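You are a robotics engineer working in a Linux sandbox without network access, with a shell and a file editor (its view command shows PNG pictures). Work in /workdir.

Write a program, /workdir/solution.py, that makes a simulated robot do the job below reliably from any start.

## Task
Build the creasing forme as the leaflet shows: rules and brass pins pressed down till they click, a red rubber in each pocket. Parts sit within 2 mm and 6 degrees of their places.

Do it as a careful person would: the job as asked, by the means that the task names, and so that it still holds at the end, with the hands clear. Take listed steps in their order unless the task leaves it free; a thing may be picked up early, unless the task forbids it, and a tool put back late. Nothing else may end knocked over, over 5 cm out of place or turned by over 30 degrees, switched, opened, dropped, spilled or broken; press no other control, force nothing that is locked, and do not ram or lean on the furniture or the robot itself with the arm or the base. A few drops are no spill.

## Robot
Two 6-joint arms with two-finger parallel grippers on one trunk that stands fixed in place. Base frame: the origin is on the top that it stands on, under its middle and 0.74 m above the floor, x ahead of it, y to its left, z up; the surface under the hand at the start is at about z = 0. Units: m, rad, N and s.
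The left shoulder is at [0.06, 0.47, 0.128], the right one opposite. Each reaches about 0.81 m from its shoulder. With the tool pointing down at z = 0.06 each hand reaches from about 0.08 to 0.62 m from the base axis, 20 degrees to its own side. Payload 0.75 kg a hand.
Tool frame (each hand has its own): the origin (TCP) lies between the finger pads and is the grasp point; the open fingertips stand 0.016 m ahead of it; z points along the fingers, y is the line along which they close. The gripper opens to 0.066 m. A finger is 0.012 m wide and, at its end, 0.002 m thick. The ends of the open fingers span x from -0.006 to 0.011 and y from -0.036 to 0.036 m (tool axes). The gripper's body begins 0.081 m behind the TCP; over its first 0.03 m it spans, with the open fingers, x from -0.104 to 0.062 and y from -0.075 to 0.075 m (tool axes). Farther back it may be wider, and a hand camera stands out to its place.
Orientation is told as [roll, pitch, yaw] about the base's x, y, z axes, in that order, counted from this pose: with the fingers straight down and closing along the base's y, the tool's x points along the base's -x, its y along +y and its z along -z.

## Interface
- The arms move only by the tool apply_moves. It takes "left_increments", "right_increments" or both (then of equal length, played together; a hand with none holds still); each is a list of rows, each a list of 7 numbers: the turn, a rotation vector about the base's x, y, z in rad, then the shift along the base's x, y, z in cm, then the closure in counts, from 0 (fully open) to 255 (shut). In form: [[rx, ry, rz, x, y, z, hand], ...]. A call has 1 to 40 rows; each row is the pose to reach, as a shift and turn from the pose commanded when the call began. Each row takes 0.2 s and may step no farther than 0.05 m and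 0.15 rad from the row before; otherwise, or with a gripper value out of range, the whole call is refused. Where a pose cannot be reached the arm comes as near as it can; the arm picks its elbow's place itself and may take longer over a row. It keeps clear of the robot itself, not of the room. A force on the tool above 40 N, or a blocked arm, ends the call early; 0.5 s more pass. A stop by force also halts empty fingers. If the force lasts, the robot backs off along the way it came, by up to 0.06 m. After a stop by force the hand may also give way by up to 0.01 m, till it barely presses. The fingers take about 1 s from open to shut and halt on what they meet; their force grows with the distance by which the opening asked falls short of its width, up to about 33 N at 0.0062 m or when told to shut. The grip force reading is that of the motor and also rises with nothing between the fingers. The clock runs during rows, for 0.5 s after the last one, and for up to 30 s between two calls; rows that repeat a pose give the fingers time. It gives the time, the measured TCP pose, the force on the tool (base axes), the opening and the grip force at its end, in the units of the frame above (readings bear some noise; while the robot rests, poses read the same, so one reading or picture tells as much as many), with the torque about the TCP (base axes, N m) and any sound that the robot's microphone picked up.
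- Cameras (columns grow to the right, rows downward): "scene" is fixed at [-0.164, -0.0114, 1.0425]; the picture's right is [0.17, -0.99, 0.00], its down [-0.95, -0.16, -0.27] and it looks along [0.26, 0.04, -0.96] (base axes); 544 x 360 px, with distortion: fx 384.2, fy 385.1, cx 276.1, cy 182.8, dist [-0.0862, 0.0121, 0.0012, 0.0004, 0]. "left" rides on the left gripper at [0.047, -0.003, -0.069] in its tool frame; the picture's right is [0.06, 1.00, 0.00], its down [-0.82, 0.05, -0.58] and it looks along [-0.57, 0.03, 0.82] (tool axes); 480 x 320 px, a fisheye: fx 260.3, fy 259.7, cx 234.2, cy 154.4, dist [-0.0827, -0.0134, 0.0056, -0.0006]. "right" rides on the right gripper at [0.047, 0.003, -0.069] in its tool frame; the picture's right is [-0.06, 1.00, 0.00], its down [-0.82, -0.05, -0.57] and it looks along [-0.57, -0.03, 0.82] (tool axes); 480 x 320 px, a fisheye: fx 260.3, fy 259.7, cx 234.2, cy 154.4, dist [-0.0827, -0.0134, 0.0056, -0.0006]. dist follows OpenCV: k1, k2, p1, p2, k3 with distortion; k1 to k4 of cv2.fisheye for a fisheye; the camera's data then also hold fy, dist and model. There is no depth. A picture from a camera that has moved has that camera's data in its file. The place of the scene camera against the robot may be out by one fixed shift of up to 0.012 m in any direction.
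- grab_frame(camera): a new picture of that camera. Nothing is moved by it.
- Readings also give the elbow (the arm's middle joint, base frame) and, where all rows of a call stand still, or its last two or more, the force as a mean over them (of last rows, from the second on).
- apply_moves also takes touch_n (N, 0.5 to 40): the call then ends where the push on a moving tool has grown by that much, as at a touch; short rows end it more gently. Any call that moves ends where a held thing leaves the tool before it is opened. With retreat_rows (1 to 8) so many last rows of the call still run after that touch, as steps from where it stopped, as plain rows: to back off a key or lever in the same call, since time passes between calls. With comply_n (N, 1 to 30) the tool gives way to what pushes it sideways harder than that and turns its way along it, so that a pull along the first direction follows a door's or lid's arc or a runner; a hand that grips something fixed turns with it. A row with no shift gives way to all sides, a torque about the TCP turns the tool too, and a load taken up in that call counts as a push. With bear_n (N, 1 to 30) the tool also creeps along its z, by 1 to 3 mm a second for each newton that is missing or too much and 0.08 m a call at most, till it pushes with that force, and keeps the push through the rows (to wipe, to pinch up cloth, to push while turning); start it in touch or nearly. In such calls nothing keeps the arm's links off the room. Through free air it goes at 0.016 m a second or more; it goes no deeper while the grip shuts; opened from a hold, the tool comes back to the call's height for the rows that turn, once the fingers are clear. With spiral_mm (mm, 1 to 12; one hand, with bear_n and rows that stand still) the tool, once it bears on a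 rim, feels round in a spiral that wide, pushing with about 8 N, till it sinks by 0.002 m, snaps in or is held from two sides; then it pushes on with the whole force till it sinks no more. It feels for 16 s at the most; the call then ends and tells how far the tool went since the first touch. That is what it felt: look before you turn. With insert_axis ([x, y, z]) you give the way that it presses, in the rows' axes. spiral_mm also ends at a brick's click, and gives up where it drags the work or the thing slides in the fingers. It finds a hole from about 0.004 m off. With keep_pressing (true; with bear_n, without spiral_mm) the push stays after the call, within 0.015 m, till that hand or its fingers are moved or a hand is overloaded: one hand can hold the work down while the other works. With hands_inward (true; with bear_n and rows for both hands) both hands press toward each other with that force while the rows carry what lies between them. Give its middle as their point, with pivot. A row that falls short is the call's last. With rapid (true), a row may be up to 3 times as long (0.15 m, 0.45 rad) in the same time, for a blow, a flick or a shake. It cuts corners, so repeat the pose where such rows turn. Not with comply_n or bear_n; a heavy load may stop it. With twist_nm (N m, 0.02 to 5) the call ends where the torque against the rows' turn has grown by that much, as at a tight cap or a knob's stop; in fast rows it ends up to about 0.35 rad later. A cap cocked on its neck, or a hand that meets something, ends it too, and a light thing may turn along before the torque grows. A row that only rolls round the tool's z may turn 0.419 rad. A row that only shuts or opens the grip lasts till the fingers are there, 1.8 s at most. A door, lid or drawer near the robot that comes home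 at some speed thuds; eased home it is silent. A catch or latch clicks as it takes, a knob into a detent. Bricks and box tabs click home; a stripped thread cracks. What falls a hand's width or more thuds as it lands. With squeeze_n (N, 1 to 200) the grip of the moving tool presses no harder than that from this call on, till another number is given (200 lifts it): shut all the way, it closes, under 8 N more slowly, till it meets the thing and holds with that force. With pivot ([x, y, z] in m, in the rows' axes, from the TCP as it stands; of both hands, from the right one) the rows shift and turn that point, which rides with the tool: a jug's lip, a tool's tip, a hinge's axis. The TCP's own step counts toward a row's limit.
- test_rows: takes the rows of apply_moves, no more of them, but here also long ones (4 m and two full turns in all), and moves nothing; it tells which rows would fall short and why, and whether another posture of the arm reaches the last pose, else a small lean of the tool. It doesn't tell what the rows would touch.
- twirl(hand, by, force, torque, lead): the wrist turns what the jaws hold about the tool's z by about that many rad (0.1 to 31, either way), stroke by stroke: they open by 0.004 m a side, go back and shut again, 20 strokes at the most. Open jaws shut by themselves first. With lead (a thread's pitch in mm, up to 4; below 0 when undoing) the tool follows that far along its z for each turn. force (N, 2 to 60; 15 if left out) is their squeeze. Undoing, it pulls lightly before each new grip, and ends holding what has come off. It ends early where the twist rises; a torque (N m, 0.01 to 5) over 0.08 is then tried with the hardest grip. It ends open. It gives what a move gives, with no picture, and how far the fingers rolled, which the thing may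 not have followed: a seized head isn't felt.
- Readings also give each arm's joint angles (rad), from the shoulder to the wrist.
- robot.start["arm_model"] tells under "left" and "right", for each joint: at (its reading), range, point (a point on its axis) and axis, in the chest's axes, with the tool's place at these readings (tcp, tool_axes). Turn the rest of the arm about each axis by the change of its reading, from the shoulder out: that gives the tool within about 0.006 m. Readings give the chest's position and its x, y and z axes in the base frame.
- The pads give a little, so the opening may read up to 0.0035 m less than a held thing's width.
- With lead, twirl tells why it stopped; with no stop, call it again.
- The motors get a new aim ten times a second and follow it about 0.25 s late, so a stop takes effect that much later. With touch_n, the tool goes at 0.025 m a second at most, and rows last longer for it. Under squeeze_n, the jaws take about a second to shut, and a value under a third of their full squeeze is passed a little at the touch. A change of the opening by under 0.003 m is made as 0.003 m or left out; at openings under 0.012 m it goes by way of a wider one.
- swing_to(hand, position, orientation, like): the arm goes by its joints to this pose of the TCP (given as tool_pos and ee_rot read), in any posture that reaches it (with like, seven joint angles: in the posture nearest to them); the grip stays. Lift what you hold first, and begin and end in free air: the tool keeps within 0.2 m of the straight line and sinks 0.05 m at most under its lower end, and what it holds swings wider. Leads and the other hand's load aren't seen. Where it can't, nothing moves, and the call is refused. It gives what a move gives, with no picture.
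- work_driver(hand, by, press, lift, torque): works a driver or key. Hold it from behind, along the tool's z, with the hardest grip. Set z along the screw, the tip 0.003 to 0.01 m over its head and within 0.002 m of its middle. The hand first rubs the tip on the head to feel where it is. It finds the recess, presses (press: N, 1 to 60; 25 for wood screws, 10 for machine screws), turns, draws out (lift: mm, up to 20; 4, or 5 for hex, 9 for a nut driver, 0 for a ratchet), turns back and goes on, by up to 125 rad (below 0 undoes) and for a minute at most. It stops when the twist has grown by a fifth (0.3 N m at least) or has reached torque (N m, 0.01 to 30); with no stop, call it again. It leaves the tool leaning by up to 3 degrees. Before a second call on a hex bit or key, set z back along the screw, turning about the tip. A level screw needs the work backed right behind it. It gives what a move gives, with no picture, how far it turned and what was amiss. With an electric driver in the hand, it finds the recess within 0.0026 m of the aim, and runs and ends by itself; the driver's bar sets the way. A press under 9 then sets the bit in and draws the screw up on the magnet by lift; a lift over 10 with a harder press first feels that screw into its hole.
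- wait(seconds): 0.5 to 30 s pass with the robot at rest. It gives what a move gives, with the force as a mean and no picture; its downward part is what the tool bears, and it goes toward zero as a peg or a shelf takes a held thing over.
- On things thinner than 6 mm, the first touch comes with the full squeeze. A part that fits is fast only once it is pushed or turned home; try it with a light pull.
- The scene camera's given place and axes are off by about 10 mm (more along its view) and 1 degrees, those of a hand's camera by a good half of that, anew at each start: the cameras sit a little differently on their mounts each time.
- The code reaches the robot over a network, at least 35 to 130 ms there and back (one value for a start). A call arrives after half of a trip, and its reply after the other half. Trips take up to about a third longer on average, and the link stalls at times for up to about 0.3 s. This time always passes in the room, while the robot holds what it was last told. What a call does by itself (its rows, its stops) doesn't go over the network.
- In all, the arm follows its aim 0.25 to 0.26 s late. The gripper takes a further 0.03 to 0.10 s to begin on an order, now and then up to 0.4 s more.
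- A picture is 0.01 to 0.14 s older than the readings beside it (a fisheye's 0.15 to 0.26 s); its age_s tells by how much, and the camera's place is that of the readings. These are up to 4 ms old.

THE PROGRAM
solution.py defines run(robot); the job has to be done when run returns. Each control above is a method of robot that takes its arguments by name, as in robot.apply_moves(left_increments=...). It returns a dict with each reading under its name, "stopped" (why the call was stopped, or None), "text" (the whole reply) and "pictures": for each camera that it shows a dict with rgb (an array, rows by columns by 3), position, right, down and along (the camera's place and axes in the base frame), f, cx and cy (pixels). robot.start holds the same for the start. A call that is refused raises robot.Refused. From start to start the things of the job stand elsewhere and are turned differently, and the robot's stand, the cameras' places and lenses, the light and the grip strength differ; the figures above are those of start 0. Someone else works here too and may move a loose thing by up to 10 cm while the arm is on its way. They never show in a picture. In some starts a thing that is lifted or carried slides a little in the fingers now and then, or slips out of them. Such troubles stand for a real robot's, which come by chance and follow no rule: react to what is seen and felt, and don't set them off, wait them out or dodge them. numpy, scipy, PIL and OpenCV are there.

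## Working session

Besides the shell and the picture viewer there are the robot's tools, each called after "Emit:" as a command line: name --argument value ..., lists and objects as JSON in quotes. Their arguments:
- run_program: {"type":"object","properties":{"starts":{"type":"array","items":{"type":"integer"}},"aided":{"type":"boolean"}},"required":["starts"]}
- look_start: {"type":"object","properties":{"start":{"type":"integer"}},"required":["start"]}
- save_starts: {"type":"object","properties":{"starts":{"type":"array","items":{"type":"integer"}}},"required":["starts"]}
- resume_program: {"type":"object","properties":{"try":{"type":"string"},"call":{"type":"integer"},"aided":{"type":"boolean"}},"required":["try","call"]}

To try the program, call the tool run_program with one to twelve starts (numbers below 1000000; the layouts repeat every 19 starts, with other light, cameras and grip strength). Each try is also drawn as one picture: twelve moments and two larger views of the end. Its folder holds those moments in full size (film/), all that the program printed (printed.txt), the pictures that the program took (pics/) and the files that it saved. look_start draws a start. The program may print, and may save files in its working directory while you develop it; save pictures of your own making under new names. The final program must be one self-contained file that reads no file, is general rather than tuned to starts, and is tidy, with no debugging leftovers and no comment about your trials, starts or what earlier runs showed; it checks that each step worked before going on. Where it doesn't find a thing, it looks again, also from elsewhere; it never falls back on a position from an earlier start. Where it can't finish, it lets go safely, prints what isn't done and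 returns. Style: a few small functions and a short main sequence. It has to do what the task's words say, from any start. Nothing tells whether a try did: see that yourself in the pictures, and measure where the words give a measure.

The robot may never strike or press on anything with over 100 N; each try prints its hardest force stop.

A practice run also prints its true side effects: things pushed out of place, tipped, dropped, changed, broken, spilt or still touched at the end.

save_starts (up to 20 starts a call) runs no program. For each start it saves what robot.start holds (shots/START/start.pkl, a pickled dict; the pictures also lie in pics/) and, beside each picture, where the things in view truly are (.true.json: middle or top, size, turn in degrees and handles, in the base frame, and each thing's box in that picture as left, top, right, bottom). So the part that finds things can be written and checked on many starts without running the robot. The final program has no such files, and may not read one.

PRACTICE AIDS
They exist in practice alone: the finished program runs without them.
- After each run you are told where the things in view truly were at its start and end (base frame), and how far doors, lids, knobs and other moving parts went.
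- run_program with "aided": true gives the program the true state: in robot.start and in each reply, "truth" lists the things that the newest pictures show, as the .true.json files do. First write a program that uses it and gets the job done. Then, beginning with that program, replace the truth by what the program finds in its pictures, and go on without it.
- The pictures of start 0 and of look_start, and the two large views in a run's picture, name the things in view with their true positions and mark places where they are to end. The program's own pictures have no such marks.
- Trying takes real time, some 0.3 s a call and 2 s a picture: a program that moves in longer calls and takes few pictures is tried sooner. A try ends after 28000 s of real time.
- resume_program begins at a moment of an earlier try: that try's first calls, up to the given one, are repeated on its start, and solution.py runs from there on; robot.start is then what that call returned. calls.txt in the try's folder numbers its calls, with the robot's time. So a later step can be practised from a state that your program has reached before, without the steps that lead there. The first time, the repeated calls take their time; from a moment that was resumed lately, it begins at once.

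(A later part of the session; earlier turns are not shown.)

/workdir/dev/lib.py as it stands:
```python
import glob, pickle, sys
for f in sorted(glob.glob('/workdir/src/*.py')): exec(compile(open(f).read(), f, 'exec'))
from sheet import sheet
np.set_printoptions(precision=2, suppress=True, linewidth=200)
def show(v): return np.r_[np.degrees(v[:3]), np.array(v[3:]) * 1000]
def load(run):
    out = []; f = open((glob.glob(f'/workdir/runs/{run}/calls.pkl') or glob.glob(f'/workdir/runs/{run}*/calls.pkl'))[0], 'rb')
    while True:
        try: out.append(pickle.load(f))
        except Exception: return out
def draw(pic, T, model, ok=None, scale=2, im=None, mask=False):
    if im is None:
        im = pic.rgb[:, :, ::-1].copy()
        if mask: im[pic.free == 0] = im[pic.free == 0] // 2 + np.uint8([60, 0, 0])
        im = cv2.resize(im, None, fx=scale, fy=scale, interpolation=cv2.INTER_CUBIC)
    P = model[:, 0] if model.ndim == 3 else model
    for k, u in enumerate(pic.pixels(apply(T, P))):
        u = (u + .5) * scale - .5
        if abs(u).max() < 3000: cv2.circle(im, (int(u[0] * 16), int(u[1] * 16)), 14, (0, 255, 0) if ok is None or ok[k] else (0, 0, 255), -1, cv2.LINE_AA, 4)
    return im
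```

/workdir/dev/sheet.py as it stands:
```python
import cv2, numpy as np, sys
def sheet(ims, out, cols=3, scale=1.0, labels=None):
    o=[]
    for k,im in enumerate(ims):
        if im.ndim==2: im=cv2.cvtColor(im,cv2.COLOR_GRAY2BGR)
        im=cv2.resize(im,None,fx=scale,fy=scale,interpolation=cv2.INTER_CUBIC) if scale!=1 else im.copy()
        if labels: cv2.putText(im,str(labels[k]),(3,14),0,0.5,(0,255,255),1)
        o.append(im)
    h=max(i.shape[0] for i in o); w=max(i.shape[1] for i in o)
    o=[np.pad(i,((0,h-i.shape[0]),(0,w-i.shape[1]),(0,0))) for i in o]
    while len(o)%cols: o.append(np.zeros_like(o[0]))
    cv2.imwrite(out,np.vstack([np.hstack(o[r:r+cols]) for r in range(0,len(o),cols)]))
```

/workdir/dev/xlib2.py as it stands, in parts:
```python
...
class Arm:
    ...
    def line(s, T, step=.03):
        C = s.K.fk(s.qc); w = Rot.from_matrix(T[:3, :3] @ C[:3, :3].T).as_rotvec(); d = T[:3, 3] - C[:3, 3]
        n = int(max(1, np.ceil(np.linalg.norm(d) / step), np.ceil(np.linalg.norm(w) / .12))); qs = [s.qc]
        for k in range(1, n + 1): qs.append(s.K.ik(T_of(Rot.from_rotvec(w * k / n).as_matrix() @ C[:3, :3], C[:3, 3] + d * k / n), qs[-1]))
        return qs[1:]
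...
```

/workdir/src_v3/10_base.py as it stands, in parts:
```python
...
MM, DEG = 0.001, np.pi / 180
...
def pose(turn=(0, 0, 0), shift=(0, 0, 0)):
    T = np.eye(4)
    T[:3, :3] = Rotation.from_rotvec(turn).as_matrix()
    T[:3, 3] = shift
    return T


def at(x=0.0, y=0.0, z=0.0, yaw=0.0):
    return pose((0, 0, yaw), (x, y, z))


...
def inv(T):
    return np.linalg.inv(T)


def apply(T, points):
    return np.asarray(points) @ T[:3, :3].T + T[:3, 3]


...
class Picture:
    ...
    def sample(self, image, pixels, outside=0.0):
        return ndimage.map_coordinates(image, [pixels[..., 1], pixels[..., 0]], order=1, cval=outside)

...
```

```bash
cd /workdir && cp -r src src_v3 && cat > dev/sw.py <<'E'
import sys; sys.path.insert(0,'/workdir/dev')
from lib import *
KINDS={k.name:k for k in RULES}
PAD=at(z=-4.5*MM)
def end_seen(pic, T, kind, side):
    s = kind.size[0] * 0.5 + np.arange(-0.15, 0.15, 0.25 * MM / kind.size[0]) * kind.size[0]
    points = np.array([[[side * x, y * MM, 0] for y in (-0.6, 0, 0.6)] for x in s])
    pixels = pic.pixels(apply(T, points))
    r, g, b = (np.log(pic.sample(channel, pixels).mean(1) + 25) for channel in np.moveaxis(np.float32(pic.rgb), -1, 0))
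    change = np.linalg.norm(ndimage.gaussian_filter1d([0.4 * g, r - b, 2 * g - r - b], 2, order=1), axis=0)
    peaks = np.flatnonzero((change[1:-1] > np.maximum(change[:-2], change[2:])) & (change[1:-1] > max(0.008, 0.3*change.max()))) + 1
    return (side * (s[peaks[0]] - kind.size[0] / 2), change[peaks[0]]) if len(peaks) else (np.nan, 0)
def rate(T, kind, side):
    eye=inv(T)[:3,3]; P=np.array([side*kind.size[0]/2,0,0]); d=np.cross([0,1,0],P-PAD[:3,3])
    return d[0]-d[2]*(P[0]-eye[0])/(P[2]-eye[2])
for run in sys.argv[1:]:
    L=load(run); base=None; out=[]
    for i,(n,k,r) in enumerate(L):
        if n=='note' and k['what']=='sight' and k['load'] in KINDS and k['board']=='forme':
            kind=KINDS[k['load']]; T=inv(k['camera'])@k['held']; F=inv(k['fit']['pose'])@T
            pic=Picture(list(L[i-1][2]['pictures'].values())[0]); far=1 if inv(T)[0,3]<0 else -1
            nxt=L[i+1]
            if nxt[0]=='note' and nxt[1]['what']=='hold':
                T=nxt[1]['fit']['pose']; base=end_seen(pic,T,kind,far)[0]; 
                if F[2,3]<.05:
                    if out: print(run[9:],*out)
                    out=[kind.name[0],'near%.1f far%.1f:'%(end_seen(pic,T,kind,-far)[0]*1000,base*1000)]
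                continue
            if base is None or F[2,3]>.035 or not out: continue
            e,c=end_seen(pic,T,kind,far); phi=(e-base)/rate(T,kind,far)
            tr=[t for t in L[i-1][2].get('truth',[]) if 'rule' in t['name'] and 'holder' not in t['name']]
            p=(k['pic']@T)[:3,3]; t=min(tr,key=lambda t:np.linalg.norm(t['centre']-p+[0,0,.0115])) if tr else None
            tilt=lambda F: np.degrees(np.arccos(min(1,F[2,2])))
            out.append('%.0f/%.0f/%s'%(tilt(F),tilt(F@pose((0,np.nan_to_num(phi),0))),t['tilt'] if t else '?')+('!' if np.isnan(phi) else ''))
E
python3 dev/sw.py 026_start7 026_start14 | cut -c1-170 | awk 'NR<=48'
```

```text
7 l near0.1 far1.1: 13/13/12 13/13/12 14/13/13 5/4/4 4/1/0 0/1/4 0/1/4 0/1/4 1/3/0
7 l near0.4 far0.9: 13/13/12 13/13/12 13/13/13 5/5/5 4/1/1 0/0/3 0/0/3 0/4/0
7 l near0.1 far0.6: 13/13/12 13/13/13 13/13/13 5/5/5 4/3/3 0/1/1 0/1/0 0/0/1
7 l near0.1 far0.6: 13/13/12 13/13/13 13/13/12 5/4/4 5/3/3 1/3/2 0/2/2 0/3/2 0/2/2 0/0/0 0/0/0 0/0/0 0/0/1
7 l near0.1 far0.4: 13/13/13 13/12/12 13/13/13 13/13/12 5/4/4 5/4/4 0/1/1 0/1/1 0/1/0 0/1/0 0/2/1
7 l near0.1 far0.1: 13/13/13 13/13/12 13/13/13 5/4/4 5/4/3 0/2/2 0/3/2 0/2/2 0/1/0 0/1/1 0/1/0 0/1/0
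7 l near0.1 far0.6: 13/13/12 13/13/12 13/13/13 5/3/3 4/2/1 0/0/3 0/0/3 0/3/0
7 l near0.1 far0.4: 13/13/13 13/13/13 13/14/14 5/5/5 5/4/4 0/1/0 0/0/0
7 l near0.1 far0.4: 13/12/12 13/13/13 13/13/13 5/4/4 5/2/2 0/0/3 0/3/0
7 l near0.1 far0.6: 13/13/13 13/13/12 13/14/13 5/5/4 5/4/4 1/1/1 0/1/1 0/1/0
7 l near0.1 far0.4: 13/13/13 13/13/12 13/13/12 5/2/3 5/3/2 0/2/2 0/3/2 0/1/0 0/1/0
7 m near-0.1 far-0.1: 14/13/13 14/14/14 14/14/14 8/7/8 8/7/8 0/0/1 0/1/0 1/1/0
7 m near-0.4 far0.9: 14/14/14 14/14/14 14/14/14 14/14/14 14/13/14 7/5/5 7/5/6 0/1/1 0/0/1 1/2/1
7 m near-0.1 far-0.6: 13/14/13 14/14/14 14/14/14 7/7/6 8/8/7 0/2/2 0/2/2 0/2/1 0/1/0 0/1/0
7 m near0.4 far0.4: 14/14/14 14/14/14 14/15/14 14/14/14 14/16/15 7/7/5 7/8/5 0/0/4 0/1/5 0/1/5 0/4/6 0/3/6 0/0/7 0/5/3
7 m near-0.4 far-0.1: 14/14/13 14/14/13 14/14/12 14/14/13 13/14/12 7/8/4 7/9/4 0/4/2 0/3/2 0/3/3 0/1/4 0/1/5 0/2/8 0/6/12 0/2/14 0/2/14 0/0/13 0/1/13
7 m near-0.1 far4.4: 14/26/23 14/26/23 14/14/24 13/14/23 14/17/24 7/7/20! 7/15/20 0/4/12 0/0/14 1/1/12
7 m near-0.1 farnan: 14/14/22! 14/14/22! 14/14/22! 14/14/22! 13/13/22! 0/0/12! 0/0/11! 0/0/12! 0/0/11!
7 m near0.1 farnan: 14/14/21! 14/14/21! 14/14/22! 8/8/19! 7/7/18! 0/0/11! 0/2/13 0/1/14 0/1/12
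7 m near-0.1 far-7.3: 14/36/22 14/37/23 14/18/23 6/6/18 7/10/18 1/0/11 0/0/0 1/1/0 0/0/0 0/2/1
7 s near0.1 far0.2: 15/15/15 16/16/16 16/16/16 10/10/9 0/0/1 0/0/1 1/1/2 0/0/1
7 s near0.1 far0.2: 16/16/15 16/16/15 15/15/15 10/10/9 10/10/10 0/0/0 0/0/0 0/0/0 0/2/0 0/1/0
7 s near0.1 far0.2: 16/17/16 16/17/16 15/17/16 10/12/10 10/12/11 0/2/1 0/2/0 0/0/0 0/0/0
7 s near0.1 far0.7: 16/26/16 16/26/16 16/16/17 10/7/8 0/0/2 0/0/3 0/3/1
7 s near0.1 far0.4: 15/15/15 16/16/15 16/15/16 10/10/10 11/11/11 0/0/1 0/0/2 0/0/2 0/2/2 1/3/1
7 s near0.1 far0.4: 16/16/15 16/16/15 16/17/16 10/8/9 10/10/9 0/0/1 0/0/1 0/2/1 0/0/1 0/0/0
7 s near0.1 far0.4: 16/16/16 16/16/16 15/14/16 10/8/8 0/0/2 0/0/0
7 s near0.1 far0.4: 15/14/15 16/14/16 16/16/16 11/12/11 11/11/11 1/1/0 0/0/1 0/0/1 0/0/1 0/0/1 0/1/0
7 s near0.1 far0.4: 16/17/16 15/18/15 16/17/16 16/18/16 15/16/15 1/1/0 0/0/0 0/0/0
7 s near0.1 far0.4: 16/16/15 15/15/15 16/17/16 10/10/10 10/10/10 0/0/0 0/0/0 0/0/0
7 s near-0.4 far-0.1: 15/15/15 16/16/16 16/17/16 10/11/9 11/11/10 0/6/3 0/7/2 0/2/0 1/1/1
7 s near0.1 far0.2: 16/17/15 16/17/15 15/15/15 10/10/8 0/0/3 0/5/0
7 s near0.1 far0.4: 16/16/16 15/15/15 16/16/16 16/16/16 15/16/15 1/1/0 0/0/0
7 s near0.1 far0.4: 15/17/15 15/17/15 16/16/16 10/10/10 10/10/9 0/0/1 0/0/1 0/0/1 0/2/0
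14 l near0.4 far0.9: 13/13/13 13/13/13 13/13/13 5/4/5 4/3/3 0/0/1 0/1/0
14 l near0.4 far0.6: 13/13/13 13/15/13 5/5/4 5/5/4 0/2/1 0/1/0 0/1/0 0/0/0 0/0/0 0/0/0 0/1/1
14 l near0.1 far0.9: 13/13/13 13/13/13 13/13/13 5/2/2 4/1/1 0/0/5 0/0/4 0/0/4 0/4/1
14 l near-0.1 far0.4: 13/13/13 13/13/13 5/5/4 5/5/4 0/1/1 0/1/1 0/0/0 0/0/0 1/1/1
14 l near0.4 far1.1: 13/13/13 12/12/12 13/13/13 13/13/13 5/3/2 4/1/1 0/0/3 0/0/3 0/3/0
14 l near0.4 far0.6: 13/13/13 13/13/13 13/13/13 5/5/5 5/5/5 0/2/1 0/2/1 0/1/0 0/0/0 0/0/0
14 l near0.1 far0.4: 13/13/13 13/13/13 14/13/13 5/2/1 5/6/0 0/13/8 1/1/8 0/5/3
14 l near0.1 far0.1: 13/13/12 13/13/12 13/13/12 5/5/2 4/4/1 0/0/3 0/0/3 0/1/2
14 l near0.1 far0.1: 13/13/12 13/13/13 13/13/12 0/2/2 0/2/2 0/1/1
14 l near0.1 far-2.6: 13/13/13 13/13/13 13/12/12 5/2/0 5/1/0 0/1/4 0/4/0
14 l near0.1 far0.9: 13/13/13 13/13/13 13/13/13 5/0/0 5/0/1 0/3/4 0/3/4 1/1/1 0/0/0 1/1/1 0/0/0
14 m near-0.1 far0.6: 14/14/14 14/14/14 14/14/14 14/13/14 7/7/7 7/7/7 0/1/2 0/1/1 0/0/0 0/0/1 1/1/1 0/1/0
14 m near0.1 far1.9: 14/14/14 14/13/14 14/14/14 13/13/13 0/0/0 0/0/0
14 m near0.1 far1.4: 14/15/14 13/12/12 0/8/0 0/7/1 0/8/0 0/8/0
```

```bash
cd /workdir && cat > dev/sw2.py <<'E'
import sys; sys.path.insert(0,'/workdir/dev')
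args=sys.argv[1:]; sys.argv=sys.argv[:1]
from sw import *
ims=[];lab=[]
for run in args:
    L=load(run); base=None
    for i,(n,k,r) in enumerate(L):
        if n=='note' and k['what']=='sight' and k['load'] in KINDS and k['board']=='forme':
            kind=KINDS[k['load']]; T=inv(k['camera'])@k['held']; F=inv(k['fit']['pose'])@T
            pic=Picture(list(L[i-1][2]['pictures'].values())[0]); far=1 if inv(T)[0,3]<0 else -1
            nxt=L[i+1]
            if nxt[0]=='note' and nxt[1]['what']=='hold':
                T=nxt[1]['fit']['pose']; base=end_seen(pic,T,kind,far)[0] if F[2,3]<.05 else None; shown=0; continue
            if base is None or F[2,3]>.035 or np.isnan(base): continue
            e,c=end_seen(pic,T,kind,far); phi=np.nan_to_num((e-base)/rate(T,kind,far))
            tr=[t for t in L[i-1][2].get('truth',[]) if 'rule' in t['name'] and 'holder' not in t['name']]
            p=(k['pic']@T)[:3,3]; t=min(tr,key=lambda t:np.linalg.norm(t['centre']-p+[0,0,.0115]))
            tilt=lambda F: np.degrees(np.arccos(min(1,F[2,2])))
            if abs(tilt(F@pose((0,phi,0)))-t['tilt'])>3.5 and shown<1 and abs(base)<.003:
                shown+=1
                u=pic.pixels(apply(T,np.array([[s*kind.size[0]/2,0,0] for s in (-far,far)]+[[far*kind.size[0]/2+np.nan_to_num(e),0,0]])))
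                c=int(u[:,0].mean()); im=cv2.resize(pic.rgb[:240,c-18:c+18,::-1],None,fx=3,fy=3,interpolation=cv2.INTER_CUBIC)
                for p,col in zip(u,[(0,255,0),(0,255,0),(0,0,255)]): cv2.line(im,(0 if col[1] else 88,int(p[1]*3+1)),(20 if col[1] else 108,int(p[1]*3+1)),col)
                ims.append(im); lab.append('%s%s %.0f/%.0f/%d'%(run[9:],kind.name[0],tilt(F),tilt(F@pose((0,phi,0))),t['tilt']))
print(len(ims)); sheet(ims[:16],'/workdir/v/a.png',len(ims[:16]),1,lab)
E
python3 dev/sw2.py 026_start7 026_start14 026_start13
```

```text
7
```

View /workdir/v/a.png

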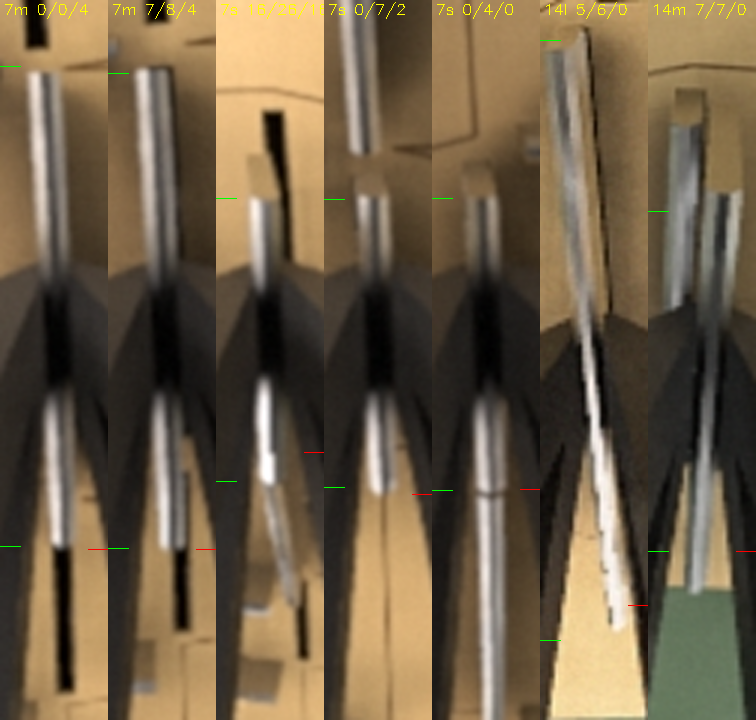

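```bash
cd /workdir && grep -e '^long' -e '^medium' -e '^short' -e '^rubber \[' -e '^brass' -e TROUBLE -e offsets runs/026_start5/out.txt | sed 's/array//g' | cut -c1-150; awk '/^brass/{c++} c==1' runs/026_start5/out.txt | grep -v sight | cut -c1-170 | head -40
```

```text
offsets [-1.62 -0.05 -0.25  1.63  0.38 -2.82] [435.29  -6.73] 91.20882114667748 [0.43 1.48 0.94 2.   1.74 1.02]
offsets [-1.11 -0.62  0.69  1.7  -0.09 -2.55] [429.83  -8.92] 90.98589451661468 [0.49 1.09 0.94 1.82 1.46 1.85]
offsets [-6.52 -0.25 -0.85 10.7  -1.86 -1.14] [461.75 -19.84] 86.38903754335182 [ 1.01  2.17  1.76  0.99 12.73  0.66]
offsets [-0.58 -0.19  0.03  1.7   0.17 -2.45] [426.42 -13.29] 90.62387147227028 [0.32 1.01 0.66 2.45 1.23 0.63]
long rule [('right', 4.5, 28, ([0., 0.])), ('left', 4.9, 20, ([60.,  0.]))] 173.6
long rule [('right', 4.2, 28, ([0., 0.]))] 384.5
long rule [('right', 2.8, 10, ([-40.,   0.]))] 626.8
long rule [('right', 0.2, 0, ([-100.,    0.]))] 688.8
medium rule [('left', 6.1, 35, ([ 30., -85.]))] 450.0
medium rule [('left', 4.6, 28, ([-70.,  47.]))] 832.9
TROUBLE a pose is out of reach
medium rule [('left', 4.7, 28, ([-70.,  47.]))] 1082.2
TROUBLE the medium rule does not go in
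medium rule [('left', 4.7, 28, ([-70.,  47.]))] 1270.9
TROUBLE the medium rule does not go in
short rule [('left', 0.0, 0, ([80., 47.])), ('right', 4.0, 35, ([-20., -47.]))] 1474.6
short rule [('left', 2.5, 20, ([-20.,  47.]))] 1533.1
short rule [('left', 2.4, 10, ([ 80., -47.]))] 1664.1
short rule [('left', 0.0, 0, ([80., 47.]))] 1705.4
rubber [('left', 7.4, 35, ([-70.,   0.]))] 1805.5
rubber [('left', 5.4, 28, ([-20.,   0.]))] 1909.2
rubber [('left', 3.2, 20, ([30.,  0.]))] 1998.3
rubber [('left', 0.9, 0, ([80.,  0.]))] 2060.2
brass pin [('right', 5.7, 35, ([119.,  18.])), ('left', 2.0, 20, ([100., -88.]))] 1614.6
TROUBLE the brass pin does not go in
brass pin [('right', 5.8, 35, ([119.,  18.])), ('left', 2.0, 20, ([100., -88.]))] 2138.9
TROUBLE stopped in row 6 (left hand): the held thing left the tool; the commanded pose is now the measured one
brass pin [('right', 5.8, 35, ([119.,  18.])), ('left', 2.2, 20, ([100., -88.]))] 2362.7
TROUBLE a pose is out of reach
brass pin [('right', 5.7, 35, array([119.,  18.])), ('left', 2.0, 20, array([100., -88.]))] 1614.6
  pick brass pin [ 0.33 -0.11  0.11  0.08  1.13  0.33] opening 0.0085
  hold 28 [ 0.   -3.25  0.   -0.29  0.    0.18] -
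    * 2118.3 the right upper arm leant on something, up to 4 N
    * 2119.5 the right upper arm leant on something, up to 4 N
  enter 0 2 [0. 1.] q2 0.70 miss [1.27 0.51 3.12]
    stage [ 0.   -0.23 -3.11] -
      push 1.5 [-0.1  -0.2   0.29 -0.42 -0.23 -3.1 ] [5.5, 8.5, -4.8]  -
      push 1.5 [-0.21 -0.38  0.25 -0.54 -0.41 -4.28] [-3.1, -5.0, 6.3]  -
      push 1.5 [-0.03 -0.1   0.16 -0.15 -0.33 -6.2 ] [-12.5, -24.5, 3.0]  -
      push 3.2 [-0.31 -0.05  0.07 -0.26 -0.92 -6.89] [-7.5, -16.5, 5.6]  -
      push 3.2 [-0.14  0.07 -0.04 -0.76 -0.54 -8.02] [-1.2, -3.4, 9.2]  -
      push 5.5 [-0.14  0.12  0.08 -0.51 -0.89 -9.55] [-6.9, -15.9, 8.5]  -
  pushed 5.5 sunk 9.6  -
  placed 0  -
  pick brass pin [ 0.18 -0.02 -0.12 -0.34 -0.45  0.51] opening 0.0086
  hold 9 [-0.   -2.96 -0.   -0.26 -0.   -0.14] brass  [0.513, 0.091, 0.068] y122 t1 [0.056, 0.08] dz16.5
  enter 0 2 [0. 1.] q2 1.08 miss [ 0.43 -0.4   0.25]
    stage [ 0.    0.84 -4.42] -
      push 1.5 [ 0.11  0.41  0.13 -1.93  0.85 -4.43] [17.1, -13.0, -0.9]  -
      push 3.2 [ 0.2   0.27  0.32 -1.3   0.54 -4.73] [2.8, 0.1, 11.9]  brass  [0.512, 0.091, 0.028] y122 t4 [0.017, 0.04] dz17.0
      push 5.9 [-0.07 -0.19  0.32  0.18  0.53 -5.35] [11.2, -10.2, 14.7]  brass  [0.513, 0.091, 0.028] y122 t8 [0.016, 0.041] dz17.2
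      push 9.8 [ 0.03 -0.24  0.2   0.31  0.54 -5.44] [-4.9, 6.3, 7.5]  brass  [0.513, 0.091, 0.028] y122 t8 [0.016, 0.041] dz17.3
      push 15.7 [ 0.13 -0.25  0.12  0.29  0.53 -5.43] [-3.7, 5.9, 9.2]  brass  [0.513, 0.091, 0.028] y122 t8 [0.016, 0.041] dz17.3
  pushed 15.7 sunk 5.4  brass  [0.513, 0.091, 0.028] y122 t8 [0.016, 0.041] dz17.3
  hold 12 [  0.   -10.63   0.    -0.78   0.    -1.56] brass  [0.511, 0.089, 0.072] y122 t8 [0.06, 0.084] dz15.5
  failed the brass pin cannot be tilted at its seat
  hold 13 [-0.   -2.46  0.   -0.21 -0.    0.21] -
  enter 2 2 [0. 1.] q2 0.59 miss [ 0.7  -0.35 -1.42]
    stage [ 0.    0.52 -5.8 ] -
      push 1.5 [ 0.41  0.25  0.11 -1.1   0.52 -5.83] [19.1, -15.8, -2.0]  -
      push 3.2 [ 0.01  0.17  0.16 -1.26 -0.59 -6.43] [24.7, -21.4, 2.7]  brass  [0.511, 0.091, 0.029] y121 t22 [0.016, 0.042] dz15.3
      push 5.9 [ 0.01 -0.11  0.16 -0.88 -0.6  -5.89] [0.6, -1.4, 12.8]  brass  [0.511, 0.091, 0.029] y121 t22 [0.016, 0.042] dz15.8
      push 5.9 [-0.01 -0.18  0.16 -0.54 -0.48 -6.84] [-18.3, 16.2, 4.8]  brass  [0.512, 0.091, 0.029] y121 t24 [0.016, 0.042] dz15.8
      push 9.8 [-0.01 -0.24  0.16 -0.3  -0.48 -6.52] [-17.8, 14.3, 4.2]  brass  [0.512, 0.091, 0.029] y121 t24 [0.016, 0.042] dz16.1
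      push 9.8 [-0.12  0.22  0.17 -0.36 -0.95 -7.25] [-17.6, 15.3, 9.4]  brass  [0.512, 0.091, 0.029] y120 t24 [0.015, 0.042] dz15.4
      push 15.7 [-0.01 -0.12  0.16 -0.52 -0.48 -7.11] [25.3, -21.8, 7.9]  brass  [0.512, 0.091, 0.029] y120 t24 [0.015, 0.042] dz15.6
  pushed 15.7 sunk 7.1  brass  [0.512, 0.091, 0.029] y120 t24 [0.015, 0.042] dz15.6
  hold 12 [ 0.    1.8  -0.    0.16 -0.    0.42] brass  [0.513, 0.091, 0.07] y120 t24 [0.056, 0.083] dz14.9
  enter 3 2 [0. 1.] q2 0.67 miss [-0.81 -0.22  0.57]
```

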